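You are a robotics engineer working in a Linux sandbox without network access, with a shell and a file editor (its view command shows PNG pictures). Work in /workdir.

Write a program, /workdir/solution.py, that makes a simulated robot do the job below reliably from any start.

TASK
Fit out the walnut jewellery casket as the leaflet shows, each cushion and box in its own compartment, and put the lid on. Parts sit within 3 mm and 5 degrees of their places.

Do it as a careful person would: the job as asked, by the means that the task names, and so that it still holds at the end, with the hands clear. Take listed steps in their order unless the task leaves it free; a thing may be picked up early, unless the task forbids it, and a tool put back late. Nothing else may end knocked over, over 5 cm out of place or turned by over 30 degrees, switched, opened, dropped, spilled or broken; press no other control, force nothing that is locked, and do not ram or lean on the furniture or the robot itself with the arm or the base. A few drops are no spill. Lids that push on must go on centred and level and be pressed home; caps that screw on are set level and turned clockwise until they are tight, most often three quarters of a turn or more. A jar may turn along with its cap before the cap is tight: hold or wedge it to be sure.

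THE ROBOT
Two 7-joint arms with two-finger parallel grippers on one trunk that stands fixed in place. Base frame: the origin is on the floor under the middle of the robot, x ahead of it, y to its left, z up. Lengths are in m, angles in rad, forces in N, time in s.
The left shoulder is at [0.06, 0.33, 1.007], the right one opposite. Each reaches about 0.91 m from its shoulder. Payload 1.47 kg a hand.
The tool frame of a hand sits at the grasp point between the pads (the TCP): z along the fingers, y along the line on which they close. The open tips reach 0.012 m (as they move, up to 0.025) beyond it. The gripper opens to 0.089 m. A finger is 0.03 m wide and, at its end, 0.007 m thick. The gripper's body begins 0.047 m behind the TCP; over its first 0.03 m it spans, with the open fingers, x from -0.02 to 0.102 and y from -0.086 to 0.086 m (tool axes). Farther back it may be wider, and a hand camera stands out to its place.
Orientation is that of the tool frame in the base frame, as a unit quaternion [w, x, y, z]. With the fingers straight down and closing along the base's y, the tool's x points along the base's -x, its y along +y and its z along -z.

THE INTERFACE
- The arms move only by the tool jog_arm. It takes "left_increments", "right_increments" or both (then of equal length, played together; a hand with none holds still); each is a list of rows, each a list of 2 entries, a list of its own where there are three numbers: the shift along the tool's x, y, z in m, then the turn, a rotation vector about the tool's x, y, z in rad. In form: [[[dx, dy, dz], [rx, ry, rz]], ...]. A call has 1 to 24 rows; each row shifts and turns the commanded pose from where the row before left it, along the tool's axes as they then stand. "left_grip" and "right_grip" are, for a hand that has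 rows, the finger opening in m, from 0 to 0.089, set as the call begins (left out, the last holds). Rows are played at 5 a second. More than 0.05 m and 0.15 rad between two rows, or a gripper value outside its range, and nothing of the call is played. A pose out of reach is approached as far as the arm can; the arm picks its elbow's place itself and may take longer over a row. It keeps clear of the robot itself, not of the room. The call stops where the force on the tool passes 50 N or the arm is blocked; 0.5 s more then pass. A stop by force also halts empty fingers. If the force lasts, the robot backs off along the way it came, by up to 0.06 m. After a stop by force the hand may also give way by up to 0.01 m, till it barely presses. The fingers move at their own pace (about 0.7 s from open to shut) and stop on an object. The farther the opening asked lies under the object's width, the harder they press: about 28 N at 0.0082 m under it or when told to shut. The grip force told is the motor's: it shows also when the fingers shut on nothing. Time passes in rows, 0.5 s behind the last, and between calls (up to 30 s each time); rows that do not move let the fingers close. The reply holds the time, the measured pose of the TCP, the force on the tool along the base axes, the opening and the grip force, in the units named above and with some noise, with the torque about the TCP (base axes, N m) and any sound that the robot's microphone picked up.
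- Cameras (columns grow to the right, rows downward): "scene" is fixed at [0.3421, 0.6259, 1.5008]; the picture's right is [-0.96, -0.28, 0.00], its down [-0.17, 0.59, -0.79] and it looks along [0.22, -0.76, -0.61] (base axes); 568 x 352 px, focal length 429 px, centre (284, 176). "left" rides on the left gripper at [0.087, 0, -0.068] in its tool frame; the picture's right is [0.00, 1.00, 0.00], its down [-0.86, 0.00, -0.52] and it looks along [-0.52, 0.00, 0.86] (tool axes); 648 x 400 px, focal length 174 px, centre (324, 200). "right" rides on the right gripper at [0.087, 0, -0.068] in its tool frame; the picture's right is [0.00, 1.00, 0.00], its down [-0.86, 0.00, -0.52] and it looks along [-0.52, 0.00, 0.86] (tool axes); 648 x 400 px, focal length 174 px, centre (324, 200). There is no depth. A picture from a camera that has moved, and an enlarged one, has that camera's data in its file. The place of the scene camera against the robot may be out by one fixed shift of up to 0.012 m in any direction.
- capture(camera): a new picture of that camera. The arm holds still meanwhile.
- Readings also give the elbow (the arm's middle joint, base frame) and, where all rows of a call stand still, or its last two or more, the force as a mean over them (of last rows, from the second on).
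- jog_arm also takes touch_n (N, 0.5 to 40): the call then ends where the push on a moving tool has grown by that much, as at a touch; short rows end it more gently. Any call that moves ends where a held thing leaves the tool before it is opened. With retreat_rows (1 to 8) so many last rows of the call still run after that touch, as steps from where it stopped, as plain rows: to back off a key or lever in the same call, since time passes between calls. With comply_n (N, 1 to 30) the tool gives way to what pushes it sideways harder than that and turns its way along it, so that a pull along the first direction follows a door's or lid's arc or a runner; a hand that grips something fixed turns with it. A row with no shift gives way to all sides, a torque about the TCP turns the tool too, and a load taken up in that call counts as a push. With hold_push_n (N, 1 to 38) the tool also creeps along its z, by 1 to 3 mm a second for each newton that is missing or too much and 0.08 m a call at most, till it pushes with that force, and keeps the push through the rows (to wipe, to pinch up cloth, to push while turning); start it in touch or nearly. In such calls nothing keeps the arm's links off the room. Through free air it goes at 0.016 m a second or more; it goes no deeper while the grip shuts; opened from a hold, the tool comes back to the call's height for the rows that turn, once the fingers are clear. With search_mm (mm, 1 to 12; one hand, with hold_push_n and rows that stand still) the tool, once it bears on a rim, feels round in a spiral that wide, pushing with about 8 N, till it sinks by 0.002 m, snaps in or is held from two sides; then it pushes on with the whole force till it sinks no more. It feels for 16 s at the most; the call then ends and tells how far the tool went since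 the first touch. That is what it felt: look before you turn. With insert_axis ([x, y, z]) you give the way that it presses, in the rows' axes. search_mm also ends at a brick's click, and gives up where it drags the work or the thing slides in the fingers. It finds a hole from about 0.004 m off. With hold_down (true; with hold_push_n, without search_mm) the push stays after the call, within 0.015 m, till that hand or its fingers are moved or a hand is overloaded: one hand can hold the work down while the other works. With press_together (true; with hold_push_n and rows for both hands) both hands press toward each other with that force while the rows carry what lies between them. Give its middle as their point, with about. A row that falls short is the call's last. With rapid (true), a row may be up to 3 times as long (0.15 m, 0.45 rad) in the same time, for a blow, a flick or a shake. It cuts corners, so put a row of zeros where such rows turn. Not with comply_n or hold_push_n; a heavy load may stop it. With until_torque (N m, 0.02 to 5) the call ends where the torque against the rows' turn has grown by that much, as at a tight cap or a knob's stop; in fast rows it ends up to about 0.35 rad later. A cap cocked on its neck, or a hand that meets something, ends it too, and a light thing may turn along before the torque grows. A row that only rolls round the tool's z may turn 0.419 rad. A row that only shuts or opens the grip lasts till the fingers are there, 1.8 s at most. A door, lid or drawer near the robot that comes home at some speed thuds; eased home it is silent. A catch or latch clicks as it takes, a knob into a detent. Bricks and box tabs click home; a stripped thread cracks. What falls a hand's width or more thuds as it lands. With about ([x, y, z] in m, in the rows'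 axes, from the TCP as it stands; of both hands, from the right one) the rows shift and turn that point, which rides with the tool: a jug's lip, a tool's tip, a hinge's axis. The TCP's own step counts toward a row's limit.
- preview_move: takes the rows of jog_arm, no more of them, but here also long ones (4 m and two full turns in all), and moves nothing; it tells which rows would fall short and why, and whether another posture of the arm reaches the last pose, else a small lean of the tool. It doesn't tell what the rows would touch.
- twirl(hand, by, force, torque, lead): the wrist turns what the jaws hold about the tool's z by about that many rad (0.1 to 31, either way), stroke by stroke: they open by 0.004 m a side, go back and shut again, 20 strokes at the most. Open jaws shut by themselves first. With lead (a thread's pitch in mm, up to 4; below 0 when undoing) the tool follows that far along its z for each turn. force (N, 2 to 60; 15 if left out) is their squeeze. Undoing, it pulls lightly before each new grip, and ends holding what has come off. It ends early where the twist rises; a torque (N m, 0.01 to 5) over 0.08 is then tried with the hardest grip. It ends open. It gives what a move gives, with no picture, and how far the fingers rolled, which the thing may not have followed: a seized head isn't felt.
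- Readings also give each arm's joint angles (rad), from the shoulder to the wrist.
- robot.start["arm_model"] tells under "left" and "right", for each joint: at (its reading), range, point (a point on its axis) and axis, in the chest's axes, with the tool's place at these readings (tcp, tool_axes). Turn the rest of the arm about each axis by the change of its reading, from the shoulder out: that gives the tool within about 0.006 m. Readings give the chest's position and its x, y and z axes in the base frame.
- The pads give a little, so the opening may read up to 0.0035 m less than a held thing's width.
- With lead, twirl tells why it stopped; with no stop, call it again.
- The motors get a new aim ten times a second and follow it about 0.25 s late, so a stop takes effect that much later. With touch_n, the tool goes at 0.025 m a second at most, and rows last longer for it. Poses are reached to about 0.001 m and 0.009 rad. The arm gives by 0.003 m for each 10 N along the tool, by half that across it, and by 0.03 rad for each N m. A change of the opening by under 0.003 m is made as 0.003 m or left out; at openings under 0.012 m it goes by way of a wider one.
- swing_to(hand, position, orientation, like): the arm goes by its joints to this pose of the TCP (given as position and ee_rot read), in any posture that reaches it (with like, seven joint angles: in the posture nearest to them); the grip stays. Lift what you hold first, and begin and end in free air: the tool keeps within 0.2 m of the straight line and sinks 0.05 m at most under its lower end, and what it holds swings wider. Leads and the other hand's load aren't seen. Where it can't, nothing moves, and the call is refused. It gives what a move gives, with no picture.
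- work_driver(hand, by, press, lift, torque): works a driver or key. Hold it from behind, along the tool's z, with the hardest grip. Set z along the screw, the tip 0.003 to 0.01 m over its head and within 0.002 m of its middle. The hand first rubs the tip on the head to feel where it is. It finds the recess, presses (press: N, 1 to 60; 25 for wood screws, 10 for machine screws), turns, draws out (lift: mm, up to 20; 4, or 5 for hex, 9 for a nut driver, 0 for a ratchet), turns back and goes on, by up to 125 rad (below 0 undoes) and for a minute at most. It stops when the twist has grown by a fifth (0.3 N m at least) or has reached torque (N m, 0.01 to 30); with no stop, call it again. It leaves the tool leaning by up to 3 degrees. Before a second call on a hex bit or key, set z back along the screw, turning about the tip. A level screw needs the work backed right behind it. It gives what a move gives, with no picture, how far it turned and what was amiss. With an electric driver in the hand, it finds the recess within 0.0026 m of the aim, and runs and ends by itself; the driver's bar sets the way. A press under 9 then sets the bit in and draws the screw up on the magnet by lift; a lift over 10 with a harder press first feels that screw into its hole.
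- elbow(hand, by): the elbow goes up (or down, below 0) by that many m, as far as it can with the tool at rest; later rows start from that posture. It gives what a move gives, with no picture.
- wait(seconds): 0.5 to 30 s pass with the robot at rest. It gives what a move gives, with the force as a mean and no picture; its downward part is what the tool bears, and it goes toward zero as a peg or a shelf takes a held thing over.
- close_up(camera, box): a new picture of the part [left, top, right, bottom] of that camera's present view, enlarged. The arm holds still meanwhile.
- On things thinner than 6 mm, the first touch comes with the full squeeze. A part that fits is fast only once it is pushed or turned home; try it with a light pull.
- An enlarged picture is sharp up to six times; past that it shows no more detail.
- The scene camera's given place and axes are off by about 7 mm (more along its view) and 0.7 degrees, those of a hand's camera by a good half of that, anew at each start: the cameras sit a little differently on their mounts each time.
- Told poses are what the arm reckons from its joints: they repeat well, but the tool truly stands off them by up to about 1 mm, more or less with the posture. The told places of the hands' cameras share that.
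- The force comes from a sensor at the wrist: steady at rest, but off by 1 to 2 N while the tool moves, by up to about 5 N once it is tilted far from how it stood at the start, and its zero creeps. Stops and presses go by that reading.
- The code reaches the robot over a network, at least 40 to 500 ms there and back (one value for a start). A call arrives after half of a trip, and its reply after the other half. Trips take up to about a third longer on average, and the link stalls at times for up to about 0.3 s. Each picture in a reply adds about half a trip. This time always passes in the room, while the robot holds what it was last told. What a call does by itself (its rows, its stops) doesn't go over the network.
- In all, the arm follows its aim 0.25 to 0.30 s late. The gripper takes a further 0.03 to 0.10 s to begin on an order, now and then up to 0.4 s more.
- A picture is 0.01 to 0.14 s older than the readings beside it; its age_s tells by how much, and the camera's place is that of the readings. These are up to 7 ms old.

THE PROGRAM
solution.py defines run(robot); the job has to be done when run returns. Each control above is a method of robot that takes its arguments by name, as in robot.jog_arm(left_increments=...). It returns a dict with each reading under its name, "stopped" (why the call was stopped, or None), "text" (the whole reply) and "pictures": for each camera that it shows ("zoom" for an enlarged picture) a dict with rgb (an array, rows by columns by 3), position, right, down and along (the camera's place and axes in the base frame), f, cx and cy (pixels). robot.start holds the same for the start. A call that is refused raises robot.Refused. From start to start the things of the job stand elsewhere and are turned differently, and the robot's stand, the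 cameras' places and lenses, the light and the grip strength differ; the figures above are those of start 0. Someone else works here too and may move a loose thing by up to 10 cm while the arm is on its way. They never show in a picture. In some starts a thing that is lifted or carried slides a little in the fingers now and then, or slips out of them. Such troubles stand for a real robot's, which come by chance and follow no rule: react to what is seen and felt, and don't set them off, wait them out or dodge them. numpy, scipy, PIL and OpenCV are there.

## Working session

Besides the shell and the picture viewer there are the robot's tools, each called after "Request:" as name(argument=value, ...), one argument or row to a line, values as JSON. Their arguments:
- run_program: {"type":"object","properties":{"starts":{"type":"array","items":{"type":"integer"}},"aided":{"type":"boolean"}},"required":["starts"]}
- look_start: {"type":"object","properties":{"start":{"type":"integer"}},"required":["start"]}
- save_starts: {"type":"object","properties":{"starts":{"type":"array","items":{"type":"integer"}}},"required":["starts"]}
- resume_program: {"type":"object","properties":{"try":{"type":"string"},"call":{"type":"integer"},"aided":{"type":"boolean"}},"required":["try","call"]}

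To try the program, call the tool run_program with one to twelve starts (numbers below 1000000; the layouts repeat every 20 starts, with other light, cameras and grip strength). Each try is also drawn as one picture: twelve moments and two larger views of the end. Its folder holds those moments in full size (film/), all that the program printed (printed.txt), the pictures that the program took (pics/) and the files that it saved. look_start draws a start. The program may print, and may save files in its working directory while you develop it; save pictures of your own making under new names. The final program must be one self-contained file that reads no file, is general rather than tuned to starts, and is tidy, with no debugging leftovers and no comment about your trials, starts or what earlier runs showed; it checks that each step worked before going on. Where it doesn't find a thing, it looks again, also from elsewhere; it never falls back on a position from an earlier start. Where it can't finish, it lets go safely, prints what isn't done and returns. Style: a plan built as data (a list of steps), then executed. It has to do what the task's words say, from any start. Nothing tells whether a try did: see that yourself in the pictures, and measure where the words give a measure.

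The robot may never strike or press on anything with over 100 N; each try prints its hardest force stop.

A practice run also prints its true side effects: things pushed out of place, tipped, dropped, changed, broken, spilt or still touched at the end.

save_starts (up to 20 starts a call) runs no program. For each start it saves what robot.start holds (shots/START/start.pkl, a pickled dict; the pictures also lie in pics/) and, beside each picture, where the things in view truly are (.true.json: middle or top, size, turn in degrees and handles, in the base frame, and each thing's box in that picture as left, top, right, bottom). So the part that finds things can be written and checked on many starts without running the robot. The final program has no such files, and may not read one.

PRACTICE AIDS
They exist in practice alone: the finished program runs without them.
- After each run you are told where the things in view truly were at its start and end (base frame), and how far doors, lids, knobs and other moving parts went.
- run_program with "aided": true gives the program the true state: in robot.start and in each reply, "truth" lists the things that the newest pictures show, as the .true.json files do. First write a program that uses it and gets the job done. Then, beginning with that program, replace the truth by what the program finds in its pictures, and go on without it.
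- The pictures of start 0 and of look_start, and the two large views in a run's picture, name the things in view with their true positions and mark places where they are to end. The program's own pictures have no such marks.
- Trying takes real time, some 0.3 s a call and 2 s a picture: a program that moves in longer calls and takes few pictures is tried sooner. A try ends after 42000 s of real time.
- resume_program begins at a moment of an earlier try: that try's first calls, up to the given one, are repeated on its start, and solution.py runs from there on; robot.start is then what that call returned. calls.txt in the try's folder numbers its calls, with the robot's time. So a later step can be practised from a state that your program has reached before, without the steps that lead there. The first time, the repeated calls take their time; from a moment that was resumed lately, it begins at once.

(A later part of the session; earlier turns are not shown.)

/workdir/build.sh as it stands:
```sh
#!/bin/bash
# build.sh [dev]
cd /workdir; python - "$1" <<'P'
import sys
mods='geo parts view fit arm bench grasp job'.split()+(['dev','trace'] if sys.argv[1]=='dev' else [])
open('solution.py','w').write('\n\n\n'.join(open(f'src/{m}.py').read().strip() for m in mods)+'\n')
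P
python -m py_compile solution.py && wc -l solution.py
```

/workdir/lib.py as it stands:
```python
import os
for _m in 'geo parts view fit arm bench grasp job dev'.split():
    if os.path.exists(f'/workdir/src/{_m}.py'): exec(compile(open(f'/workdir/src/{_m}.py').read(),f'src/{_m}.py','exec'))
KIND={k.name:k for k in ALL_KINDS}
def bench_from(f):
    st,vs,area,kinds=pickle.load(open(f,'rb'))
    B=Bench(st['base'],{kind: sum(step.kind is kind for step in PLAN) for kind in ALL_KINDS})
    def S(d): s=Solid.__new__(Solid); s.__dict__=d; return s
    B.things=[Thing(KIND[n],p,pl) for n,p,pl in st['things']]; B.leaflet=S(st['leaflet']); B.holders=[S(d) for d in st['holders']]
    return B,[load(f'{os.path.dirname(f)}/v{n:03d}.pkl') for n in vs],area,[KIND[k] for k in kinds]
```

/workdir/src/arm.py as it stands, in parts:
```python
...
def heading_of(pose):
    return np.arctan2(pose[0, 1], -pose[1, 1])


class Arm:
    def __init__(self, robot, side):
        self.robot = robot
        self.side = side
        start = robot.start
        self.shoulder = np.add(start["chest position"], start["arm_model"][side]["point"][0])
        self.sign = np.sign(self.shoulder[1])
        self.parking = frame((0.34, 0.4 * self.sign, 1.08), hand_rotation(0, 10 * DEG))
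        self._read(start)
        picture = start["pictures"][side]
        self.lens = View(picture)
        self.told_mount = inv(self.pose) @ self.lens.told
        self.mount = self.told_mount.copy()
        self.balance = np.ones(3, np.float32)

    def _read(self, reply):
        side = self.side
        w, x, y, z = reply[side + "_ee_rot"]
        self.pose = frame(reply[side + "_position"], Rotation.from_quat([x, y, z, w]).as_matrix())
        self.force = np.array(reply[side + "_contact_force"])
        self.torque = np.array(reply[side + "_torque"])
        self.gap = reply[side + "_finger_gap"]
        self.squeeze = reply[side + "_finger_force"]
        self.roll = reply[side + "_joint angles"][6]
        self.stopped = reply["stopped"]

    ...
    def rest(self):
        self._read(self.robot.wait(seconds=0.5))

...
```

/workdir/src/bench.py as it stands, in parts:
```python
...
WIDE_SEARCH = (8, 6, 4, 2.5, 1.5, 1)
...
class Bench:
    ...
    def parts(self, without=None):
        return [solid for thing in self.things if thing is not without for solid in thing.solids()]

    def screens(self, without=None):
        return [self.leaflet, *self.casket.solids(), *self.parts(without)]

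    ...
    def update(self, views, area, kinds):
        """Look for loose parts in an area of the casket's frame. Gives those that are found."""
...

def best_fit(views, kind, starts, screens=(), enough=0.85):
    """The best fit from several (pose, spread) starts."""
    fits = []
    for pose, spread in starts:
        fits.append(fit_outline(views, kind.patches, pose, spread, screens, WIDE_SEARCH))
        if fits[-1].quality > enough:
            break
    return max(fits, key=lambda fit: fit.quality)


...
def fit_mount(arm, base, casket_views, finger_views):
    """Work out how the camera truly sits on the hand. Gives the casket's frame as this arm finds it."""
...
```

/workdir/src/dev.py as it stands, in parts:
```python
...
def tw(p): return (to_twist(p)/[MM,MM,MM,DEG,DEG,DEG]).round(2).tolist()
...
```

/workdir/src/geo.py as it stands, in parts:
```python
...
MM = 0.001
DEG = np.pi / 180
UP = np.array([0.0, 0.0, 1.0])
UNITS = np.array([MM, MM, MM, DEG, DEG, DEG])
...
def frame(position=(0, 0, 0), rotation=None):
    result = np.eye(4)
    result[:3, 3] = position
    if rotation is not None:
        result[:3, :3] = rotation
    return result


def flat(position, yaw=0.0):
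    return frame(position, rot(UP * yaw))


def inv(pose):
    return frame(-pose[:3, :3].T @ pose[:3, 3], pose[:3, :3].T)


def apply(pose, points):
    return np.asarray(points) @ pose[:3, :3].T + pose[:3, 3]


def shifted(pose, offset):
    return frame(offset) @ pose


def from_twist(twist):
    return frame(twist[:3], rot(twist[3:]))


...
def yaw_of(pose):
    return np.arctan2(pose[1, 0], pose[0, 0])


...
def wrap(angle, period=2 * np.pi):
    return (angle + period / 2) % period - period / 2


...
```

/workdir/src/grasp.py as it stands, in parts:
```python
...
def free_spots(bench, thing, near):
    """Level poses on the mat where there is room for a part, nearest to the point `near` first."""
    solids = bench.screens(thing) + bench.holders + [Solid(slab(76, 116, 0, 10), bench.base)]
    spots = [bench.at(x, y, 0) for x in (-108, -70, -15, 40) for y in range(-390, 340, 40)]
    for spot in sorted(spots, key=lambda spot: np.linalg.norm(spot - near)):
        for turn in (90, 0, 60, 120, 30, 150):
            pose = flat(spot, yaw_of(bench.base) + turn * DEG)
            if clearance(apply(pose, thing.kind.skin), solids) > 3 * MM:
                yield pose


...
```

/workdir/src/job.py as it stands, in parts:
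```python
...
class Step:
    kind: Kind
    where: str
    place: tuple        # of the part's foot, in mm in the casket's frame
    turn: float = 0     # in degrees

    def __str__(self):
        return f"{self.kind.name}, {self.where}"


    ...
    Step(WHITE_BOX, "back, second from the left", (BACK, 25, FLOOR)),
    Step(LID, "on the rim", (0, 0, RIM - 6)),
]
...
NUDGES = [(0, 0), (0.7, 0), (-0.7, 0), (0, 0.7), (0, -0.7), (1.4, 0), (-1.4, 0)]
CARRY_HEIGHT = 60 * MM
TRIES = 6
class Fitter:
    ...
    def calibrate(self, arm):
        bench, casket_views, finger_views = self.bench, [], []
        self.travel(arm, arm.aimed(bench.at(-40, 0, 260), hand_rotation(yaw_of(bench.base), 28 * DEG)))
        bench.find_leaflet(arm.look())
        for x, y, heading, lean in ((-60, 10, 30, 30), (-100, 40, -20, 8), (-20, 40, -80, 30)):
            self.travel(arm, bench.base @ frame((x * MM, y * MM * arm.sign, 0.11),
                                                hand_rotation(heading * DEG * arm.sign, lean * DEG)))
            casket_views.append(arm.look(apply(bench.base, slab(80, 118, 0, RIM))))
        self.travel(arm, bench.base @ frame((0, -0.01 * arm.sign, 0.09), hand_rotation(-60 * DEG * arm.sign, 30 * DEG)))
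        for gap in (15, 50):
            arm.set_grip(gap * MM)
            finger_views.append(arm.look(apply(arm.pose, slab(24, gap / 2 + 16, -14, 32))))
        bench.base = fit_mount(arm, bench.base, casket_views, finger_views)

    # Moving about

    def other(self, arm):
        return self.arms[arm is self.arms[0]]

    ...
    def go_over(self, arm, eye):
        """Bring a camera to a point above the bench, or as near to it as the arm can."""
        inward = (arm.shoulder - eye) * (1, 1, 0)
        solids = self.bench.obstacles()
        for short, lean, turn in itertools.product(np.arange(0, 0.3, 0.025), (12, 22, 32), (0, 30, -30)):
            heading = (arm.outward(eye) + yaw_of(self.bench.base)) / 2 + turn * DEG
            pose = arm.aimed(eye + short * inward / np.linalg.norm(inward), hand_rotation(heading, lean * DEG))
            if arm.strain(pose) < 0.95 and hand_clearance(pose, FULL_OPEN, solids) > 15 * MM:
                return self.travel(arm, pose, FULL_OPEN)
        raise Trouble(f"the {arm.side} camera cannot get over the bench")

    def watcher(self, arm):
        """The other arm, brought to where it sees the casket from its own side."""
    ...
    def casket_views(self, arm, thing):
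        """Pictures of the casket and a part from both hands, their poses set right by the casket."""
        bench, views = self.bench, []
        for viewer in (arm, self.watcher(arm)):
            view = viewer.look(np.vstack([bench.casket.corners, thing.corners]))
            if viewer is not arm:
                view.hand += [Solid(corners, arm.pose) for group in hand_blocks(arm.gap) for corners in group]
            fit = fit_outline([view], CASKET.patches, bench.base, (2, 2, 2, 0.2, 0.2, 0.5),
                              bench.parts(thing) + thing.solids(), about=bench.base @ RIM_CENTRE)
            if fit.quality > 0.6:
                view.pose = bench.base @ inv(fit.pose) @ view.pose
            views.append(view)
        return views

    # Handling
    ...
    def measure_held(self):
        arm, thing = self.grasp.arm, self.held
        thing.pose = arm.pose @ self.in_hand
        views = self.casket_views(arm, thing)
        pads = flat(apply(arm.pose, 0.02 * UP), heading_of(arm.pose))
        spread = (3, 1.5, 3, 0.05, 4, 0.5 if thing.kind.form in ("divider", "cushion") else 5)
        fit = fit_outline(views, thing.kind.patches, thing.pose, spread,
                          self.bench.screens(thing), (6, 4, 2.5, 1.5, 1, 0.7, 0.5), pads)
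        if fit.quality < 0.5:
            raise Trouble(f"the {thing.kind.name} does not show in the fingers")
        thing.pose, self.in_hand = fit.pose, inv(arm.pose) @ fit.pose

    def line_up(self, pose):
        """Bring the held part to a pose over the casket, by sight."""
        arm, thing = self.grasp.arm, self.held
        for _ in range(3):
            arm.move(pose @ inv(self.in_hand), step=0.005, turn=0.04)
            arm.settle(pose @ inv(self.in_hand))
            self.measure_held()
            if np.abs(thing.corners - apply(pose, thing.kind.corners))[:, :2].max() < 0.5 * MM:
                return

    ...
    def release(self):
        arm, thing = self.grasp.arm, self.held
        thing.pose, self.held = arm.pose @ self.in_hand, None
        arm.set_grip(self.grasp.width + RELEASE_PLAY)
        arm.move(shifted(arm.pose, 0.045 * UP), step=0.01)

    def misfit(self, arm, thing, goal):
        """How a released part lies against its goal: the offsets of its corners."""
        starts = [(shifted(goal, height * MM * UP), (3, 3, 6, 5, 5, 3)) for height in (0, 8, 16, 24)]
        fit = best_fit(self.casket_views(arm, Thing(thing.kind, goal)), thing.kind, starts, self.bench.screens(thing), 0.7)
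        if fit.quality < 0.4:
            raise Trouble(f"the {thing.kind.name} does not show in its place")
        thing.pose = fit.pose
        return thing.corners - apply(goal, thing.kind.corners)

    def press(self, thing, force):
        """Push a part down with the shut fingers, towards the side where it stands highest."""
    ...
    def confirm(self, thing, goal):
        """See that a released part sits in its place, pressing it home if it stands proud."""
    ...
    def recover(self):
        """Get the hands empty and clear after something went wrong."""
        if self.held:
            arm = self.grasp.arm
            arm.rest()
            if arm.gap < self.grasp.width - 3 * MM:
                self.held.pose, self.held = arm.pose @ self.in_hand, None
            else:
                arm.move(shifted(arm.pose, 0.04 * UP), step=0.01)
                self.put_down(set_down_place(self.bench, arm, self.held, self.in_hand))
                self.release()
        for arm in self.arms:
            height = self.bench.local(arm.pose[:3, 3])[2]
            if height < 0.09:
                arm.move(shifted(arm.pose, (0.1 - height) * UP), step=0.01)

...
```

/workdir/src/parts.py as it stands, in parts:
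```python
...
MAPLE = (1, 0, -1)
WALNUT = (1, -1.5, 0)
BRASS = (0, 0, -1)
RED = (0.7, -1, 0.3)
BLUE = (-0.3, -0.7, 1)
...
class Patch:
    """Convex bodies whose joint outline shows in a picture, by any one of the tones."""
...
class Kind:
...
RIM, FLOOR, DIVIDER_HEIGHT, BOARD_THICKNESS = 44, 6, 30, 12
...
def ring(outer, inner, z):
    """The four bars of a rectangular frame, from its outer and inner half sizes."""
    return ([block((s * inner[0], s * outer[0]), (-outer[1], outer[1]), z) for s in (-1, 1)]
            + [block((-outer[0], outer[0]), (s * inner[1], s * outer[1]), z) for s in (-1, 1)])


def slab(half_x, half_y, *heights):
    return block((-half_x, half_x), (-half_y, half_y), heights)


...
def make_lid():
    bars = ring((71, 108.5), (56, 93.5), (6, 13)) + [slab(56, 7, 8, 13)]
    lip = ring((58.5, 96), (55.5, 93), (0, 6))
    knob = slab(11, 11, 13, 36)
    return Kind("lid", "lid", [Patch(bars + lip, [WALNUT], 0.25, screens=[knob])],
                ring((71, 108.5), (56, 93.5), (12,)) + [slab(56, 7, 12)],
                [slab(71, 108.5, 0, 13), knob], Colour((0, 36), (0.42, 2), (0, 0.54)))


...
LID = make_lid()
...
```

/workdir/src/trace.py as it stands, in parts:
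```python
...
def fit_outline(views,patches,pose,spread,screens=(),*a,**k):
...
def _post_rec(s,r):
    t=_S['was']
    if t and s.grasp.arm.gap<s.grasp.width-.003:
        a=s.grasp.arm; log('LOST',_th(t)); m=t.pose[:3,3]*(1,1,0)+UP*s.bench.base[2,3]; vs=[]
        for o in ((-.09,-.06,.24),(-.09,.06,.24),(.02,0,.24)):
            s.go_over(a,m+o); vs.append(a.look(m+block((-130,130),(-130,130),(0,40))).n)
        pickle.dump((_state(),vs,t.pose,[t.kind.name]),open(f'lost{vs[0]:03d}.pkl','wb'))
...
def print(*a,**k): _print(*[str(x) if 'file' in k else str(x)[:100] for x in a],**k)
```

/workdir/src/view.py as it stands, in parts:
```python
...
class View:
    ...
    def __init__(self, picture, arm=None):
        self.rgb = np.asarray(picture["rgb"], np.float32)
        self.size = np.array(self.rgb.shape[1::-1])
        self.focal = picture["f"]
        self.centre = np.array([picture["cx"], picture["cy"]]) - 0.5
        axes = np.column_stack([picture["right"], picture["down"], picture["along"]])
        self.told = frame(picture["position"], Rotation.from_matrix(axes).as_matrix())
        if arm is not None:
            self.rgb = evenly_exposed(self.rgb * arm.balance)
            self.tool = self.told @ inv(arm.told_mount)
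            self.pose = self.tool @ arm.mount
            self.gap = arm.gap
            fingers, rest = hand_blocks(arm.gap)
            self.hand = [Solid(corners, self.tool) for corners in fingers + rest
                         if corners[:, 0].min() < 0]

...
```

View /workdir/v/a.png

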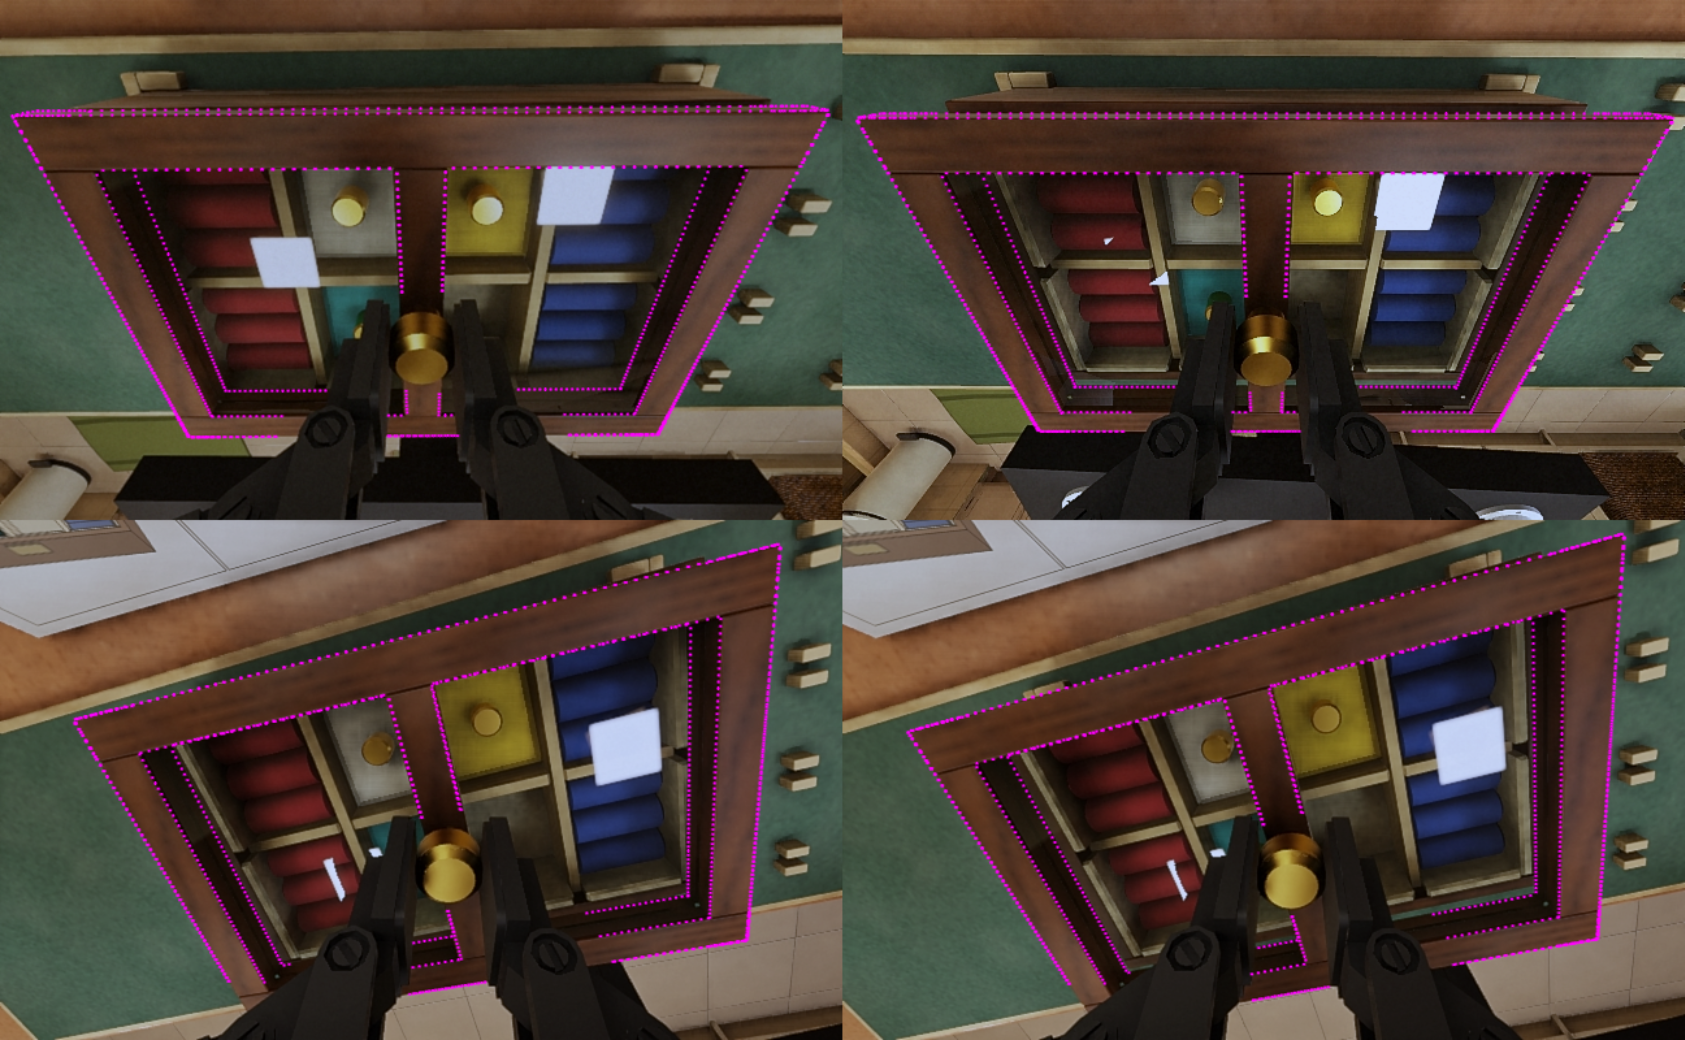

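```bash
cd /workdir && cat t5.py; python - <<'E'
import re
def sub(f,a,b,n=1):
    s=open(f).read(); assert s.count(a)>=1,(f,a); open(f,'w').write(s.replace(a,b) if n==0 else s.replace(a,b,n))
sub('src/parts.py','''    bars = ring((71, 108.5), (56, 93.5), (6, 13)) + [slab(56, 7, 8, 13)]
    lip = ring((58.5, 96), (55.5, 93), (0, 6))
    knob = slab(11, 11, 13, 36)
    return Kind("lid", "lid", [Patch(bars + lip, [WALNUT], 0.25, screens=[knob])],
                ring((71, 108.5), (56, 93.5), (12,)) + [slab(56, 7, 12)],
''','''    top = ring((71, 108.5), (56, 93.5), (13,)) + [slab(56, 7, 13)]
    knob = slab(11, 11, 13, 36)
    return Kind("lid", "lid", [Patch(top, [WALNUT, SUNLIT], 0.1, screens=[knob])], top,
''')
sub('src/parts.py','''WALNUT = (1, -1.5, 0)
''','''WALNUT = (1, -1.5, 0)
SUNLIT = (1, 0, 0)
''')
sub('src/parts.py','SUNLIT','LIT_WOOD',0)
E
export OMP_NUM_THREADS=1 OPENBLAS_NUM_THREADS=1
cat > t9.py <<'E'
from lib import *
import glob,sys
for f in sorted(glob.glob('runs/01[012]_start*/u*.pkl')):
    B,vs,area,kinds=bench_from(f)
    if LID not in kinds or area[:,1].max()<.2 or int(f[-7:-4])>190: continue
    B.things=[t for t in B.things if t.kind is not LID]
    r=B.update(vs,area,[LID])
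    print(f[5:],[(tw(inv(B.base)@t.pose),round(fit_outline(vs,LID.patches,t.pose,(1,1,1,1,1,1),B.screens(t)).quality,2)) for t in r])
E
python t9.py
```

```text
from lib import *
import time,sys
STOCK={LID:1,RED_CUSHION:2,BLUE_CUSHION:2,TEAL_BOX:1,YELLOW_BOX:1,WHITE_BOX:1,LONG_DIVIDER:1,SHORT_DIVIDER:3}
for s in [int(x) for x in sys.argv[1:]] or (0,2,6,10,13,14,17,19):
    D=f'runs/009_start{s}/'; Ct,T,M,st=pickle.load(open(D+'truth.pkl','rb'))
    class Rb: start=st
    A={k:Arm(Rb,k) for k in('right','left')}
    def L(side,n):
        g=np.median(load(D+side+'_out.pkl').rgb[350:395,216:432].reshape(-1,3),0)
        v=load(D+(n if n=='first' else f'{side}_{n}')+'.pkl'); v.rgb=evenly_exposed(v.rgb*(g.max()/g)**.7); v.pose=v.tool@A[side].mount; return v
    t0=time.time()
    C=find_casket(L('right','first'))
    for side in A: C=fit_mount(A[side],C,[L(side,f'cal{i}') for i in range(3)],[L(side,f'fin{i}') for i in (60,15)])
    B=Bench(C,STOCK); B.find_leaflet(L('right','mid')); t1=time.time()
    lf=inv(C)@inv(B.leaflet.to_own)@frame(-B.leaflet.half*[1,0,1])
    B.update([L('right','outz'),L('right','first')],block((-190,190),(-560,-60),(0,)))
    B.update([L('left','outz'),L('right','first')],block((-190,190),(-60,540),(0,)))
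    o=[]
    for th in B.things:
        k=th.kind; c=apply(th.pose,[0,0,.015 if k is not LID else .018]); e=min(np.linalg.norm(c-t['centre']) for t in T if (k.name if k.form=='divider' else k.form) in t['name'])*1000
        o.append(f"{k.name[:3]}{'' if e<5 else '!!'+str(tw(inv(C)@th.pose)[:2])}:{e:.0f}"+(f'/T{tilt_of(th.pose)/DEG:.0f}' if tilt_of(th.pose)>.05 else ''))
    print(s,len(o),*o,'leaf',(lf[:2,3]*1000).round(),(B.leaflet.half[1]*1000).round(),round(t1-t0,1),round(time.time()-t1,1))
010_start3/u016.pkl [([10.04, 255.06, 0.66, 0.19, -0.12, 0.05], np.float64(0.95))]
011_start3/u016.pkl [([9.99, 255.29, 0.48, 0.14, -0.14, 0.02], np.float64(0.93))]
012_start1/u016.pkl [([9.55, 254.31, 0.53, 0.15, 0.02, 0.01], np.float64(0.91))]
012_start1/u158.pkl [([9.7, 254.74, 0.29, 0.08, -0.01, -0.02], np.float64(0.88))]
012_start1/u166.pkl [([-15.24, 209.15, 0.24, -0.03, -0.04, 89.75], np.float64(0.89))]
012_start1/u168.pkl [([-15.8, 208.77, -0.03, -0.16, -0.11, 89.78], np.float64(0.97))]
012_start1/u174.pkl [([-15.64, 209.46, 0.29, -0.08, -0.04, 89.77], np.float64(0.95))]
012_start1/u176.pkl []
012_start1/u184.pkl [([-15.81, 209.06, 0.13, -0.1, -0.14, 89.75], np.float64(0.95))]
012_start1/u188.pkl [([-15.67, 209.41, 0.08, -0.09, -0.01, 89.78], np.float64(0.96))]
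012_start1/u190.pkl [([-15.32, 209.25, 0.39, 0.01, 0.0, 89.71], np.float64(0.89))]
012_start10/u016.pkl [([8.91, 254.73, 0.05, -0.15, -0.17, 0.06], np.float64(0.98))]
012_start10/u167.pkl [([8.82, 254.87, -0.75, -0.34, 0.07, 0.0], np.float64(0.98))]
012_start10/u173.pkl [([-69.25, 209.17, -0.43, -0.03, 0.14, 90.14], np.float64(0.91))]
012_start10/u179.pkl [([-69.32, 208.93, -0.05, 0.04, 0.21, 89.56], np.float64(0.94))]
012_start10/u185.pkl [([-69.04, 210.07, 0.1, -0.07, 0.3, 90.06], np.float64(0.94))]
012_start10/u187.pkl [([-69.71, 210.18, -0.51, -0.03, 0.13, 90.05], np.float64(0.98))]
012_start10/u189.pkl [([-68.92, 210.04, -0.02, -0.06, 0.23, 90.07], np.float64(0.93))]
012_start14/u016.pkl [([22.84, 338.0, 0.28, 0.05, 0.12, 174.81], np.float64(0.98))]
012_start6/u016.pkl [([10.39, 255.0, 0.59, 0.1, -0.02, 0.03], np.float64(0.95))]
012_start6/u162.pkl [([10.5, 255.25, 0.67, 0.07, -0.0, 0.08], np.float64(0.94))]
012_start6/u168.pkl [([-14.72, 210.84, 0.49, -0.01, -0.01, 90.2], np.float64(0.92))]
012_start6/u176.pkl [([-15.83, 211.15, 0.75, 0.09, 0.13, 90.3], np.float64(0.94))]
012_start6/u182.pkl [([-14.13, 210.55, 0.5, -0.04, 0.16, 90.3], np.float64(0.92))]
012_start6/u188.pkl [([-14.32, 210.35, 0.56, -0.2, 0.06, 89.98], np.float64(0.86))]
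```

```bash
cd /workdir && cat > ed.py <<'E'
def sub(f,a,b,n=1):
    f='/workdir/src/'+f+'.py'; s=open(f).read(); assert s.count(a)>=1,(f,a); assert n==0 or s.count(a)==1,(f,a,'many'); open(f,'w').write(s.replace(a,b))
def between(f,a,b,new):
    f='/workdir/src/'+f+'.py'; s=open(f).read(); i=s.index(a); j=s.index(b,i) if b else len(s); open(f,'w').write(s[:i]+new+s[j:])
E
python - <<'E'
from ed import *
sub('arm','''        self._read(start)
        picture''','''        self.correction = np.eye(4)     # from the poses that this arm tells to those that both agree on
        self._read(start)
        picture''')
sub('arm','''        self.pose = frame(reply[side + "_position"], Rotation.from_quat([x, y, z, w]).as_matrix())''',
'''        self.pose = self.correction @ frame(reply[side + "_position"], Rotation.from_quat([x, y, z, w]).as_matrix())''')
sub('view','self.tool = self.told @ inv(arm.told_mount)','self.tool = arm.correction @ self.told @ inv(arm.told_mount)')
sub('job','''        bench.base = fit_mount(arm, bench.base, casket_views, finger_views)
''','''        base = fit_mount(arm, bench.base, casket_views, finger_views)
        if arm is self.arms[0]:
            bench.base = base
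        arm.correction = bench.base @ inv(base)
        arm.rest()
''')
sub('job','(12, 22, 32), (0, 30, -30)','(26, 34, 16), (0, 30, -30)')
sub('bench','''def best_fit(views, kind, starts, screens=(), enough=0.85):''','''def best_fit(views, kind, starts, screens=(), enough=0.85, pivot=(0, 0, 0)):''')
sub('bench','''fit_outline(views, kind.patches, pose, spread, screens, WIDE_SEARCH))''','''fit_outline(views, kind.patches, pose, spread, screens, WIDE_SEARCH, pose @ pivot))''')
sub('bench','pivot=(0, 0, 0)','pivot=np.eye(4)')
sub('bench','''from several (pose, spread) starts."""''','''from several (pose, spread) starts. The spreads hold in the part's frame `pivot`."""''')
sub('job','''            if fit.quality > 0.6:
                view.pose = bench.base @ inv(fit.pose) @ view.pose
            views.append(view)
''','''            if fit.quality > 0.6:
                view.pose = bench.base @ inv(fit.pose) @ view.pose
            if fit.quality > 0.6 or viewer is arm:
                views.append(view)
''')
sub('job','''        for viewer in (arm, self.watcher(arm)):
''','''        for viewer in [arm] if thing.kind is LID else [arm, self.watcher(arm)]:
''')
between('job','''        pads = flat(apply(arm.pose, 0.02 * UP)''','''        if fit.quality < 0.5:''','''        pads = flat(apply(arm.pose, 0.02 * UP), heading_of(arm.pose))
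        pivot = inv(thing.pose) @ pads
        spread = (3, 1.5, 3, 0.1, 4, 0.5 if thing.kind.form in ("divider", "cushion") else 5)
        starts = [(pads @ from_twist(UNITS * slide) @ inv(pivot), spread) for slide in SLIDES]
        screens = self.bench.screens(thing)
        fit = best_fit(views, thing.kind, starts, screens, 0.75, pivot)
        fit = fit_outline(views, thing.kind.patches, fit.pose, spread, screens, (1, 0.7, 0.5), fit.pose @ pivot)
''')
sub('job','''CARRY_HEIGHT =''','''SLIDES = [(along, 0, up, 0, tip, 0) for tip in (0, 6, -6, 14, -14)
          for along, up in ((0, 0), (0, -4), (5, 0), (-5, 0))]
CARRY_HEIGHT =''')
sub('job','[:, :2].max() < 0.5 * MM','[:, :2].max() < 0.8 * MM')
sub('job','''        starts = [(shifted(goal, height * MM * UP), (3, 3, 6, 5, 5, 3)) for height in (0, 8, 16, 24)]
''','''        lengthwise = 0.2 if thing.kind.form == "divider" else 3     # a divider's ends are hidden in the slots
        starts = [(shifted(goal, height * MM * UP), (lengthwise, 3, 6, 5, 5, 3)) for height in (0, 8, 16, 24)]
''')
sub('job','''        self.release()
        self.confirm(thing, grasp.goal)''','''        self.release()
        if step.push:
            self.press(thing, step.push)
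        self.confirm(thing, grasp.goal)''')
sub('job','''    turn: float = 0     # in degrees
''','''    turn: float = 0     # in degrees
    push: float = 0     # the force with which it is pressed home, in N
''')
sub('job','(0, 0, RIM - 6)),','(0, 0, RIM - 6), push=20),')
sub('grasp','''        for turn in (90, 0, 60, 120, 30, 150):
            pose = flat(spot, yaw_of(bench.base) + turn * DEG)
''','''        turns = yaw_of(bench.base) + np.arange(0, 180, 30) * DEG
        for turn in sorted(turns, key=lambda turn: abs(wrap(turn - yaw_of(thing.pose), np.pi))):
            pose = flat(spot, turn)
''')
sub('trace','((-.09,-.06,.24),(-.09,.06,.24),(.02,0,.24))','((-.1,-.07,.22),(-.1,.07,.22),(.02,.07,.22),(.02,-.07,.22))')
E
./build.sh dev
```

```text
1494 solution.py
```

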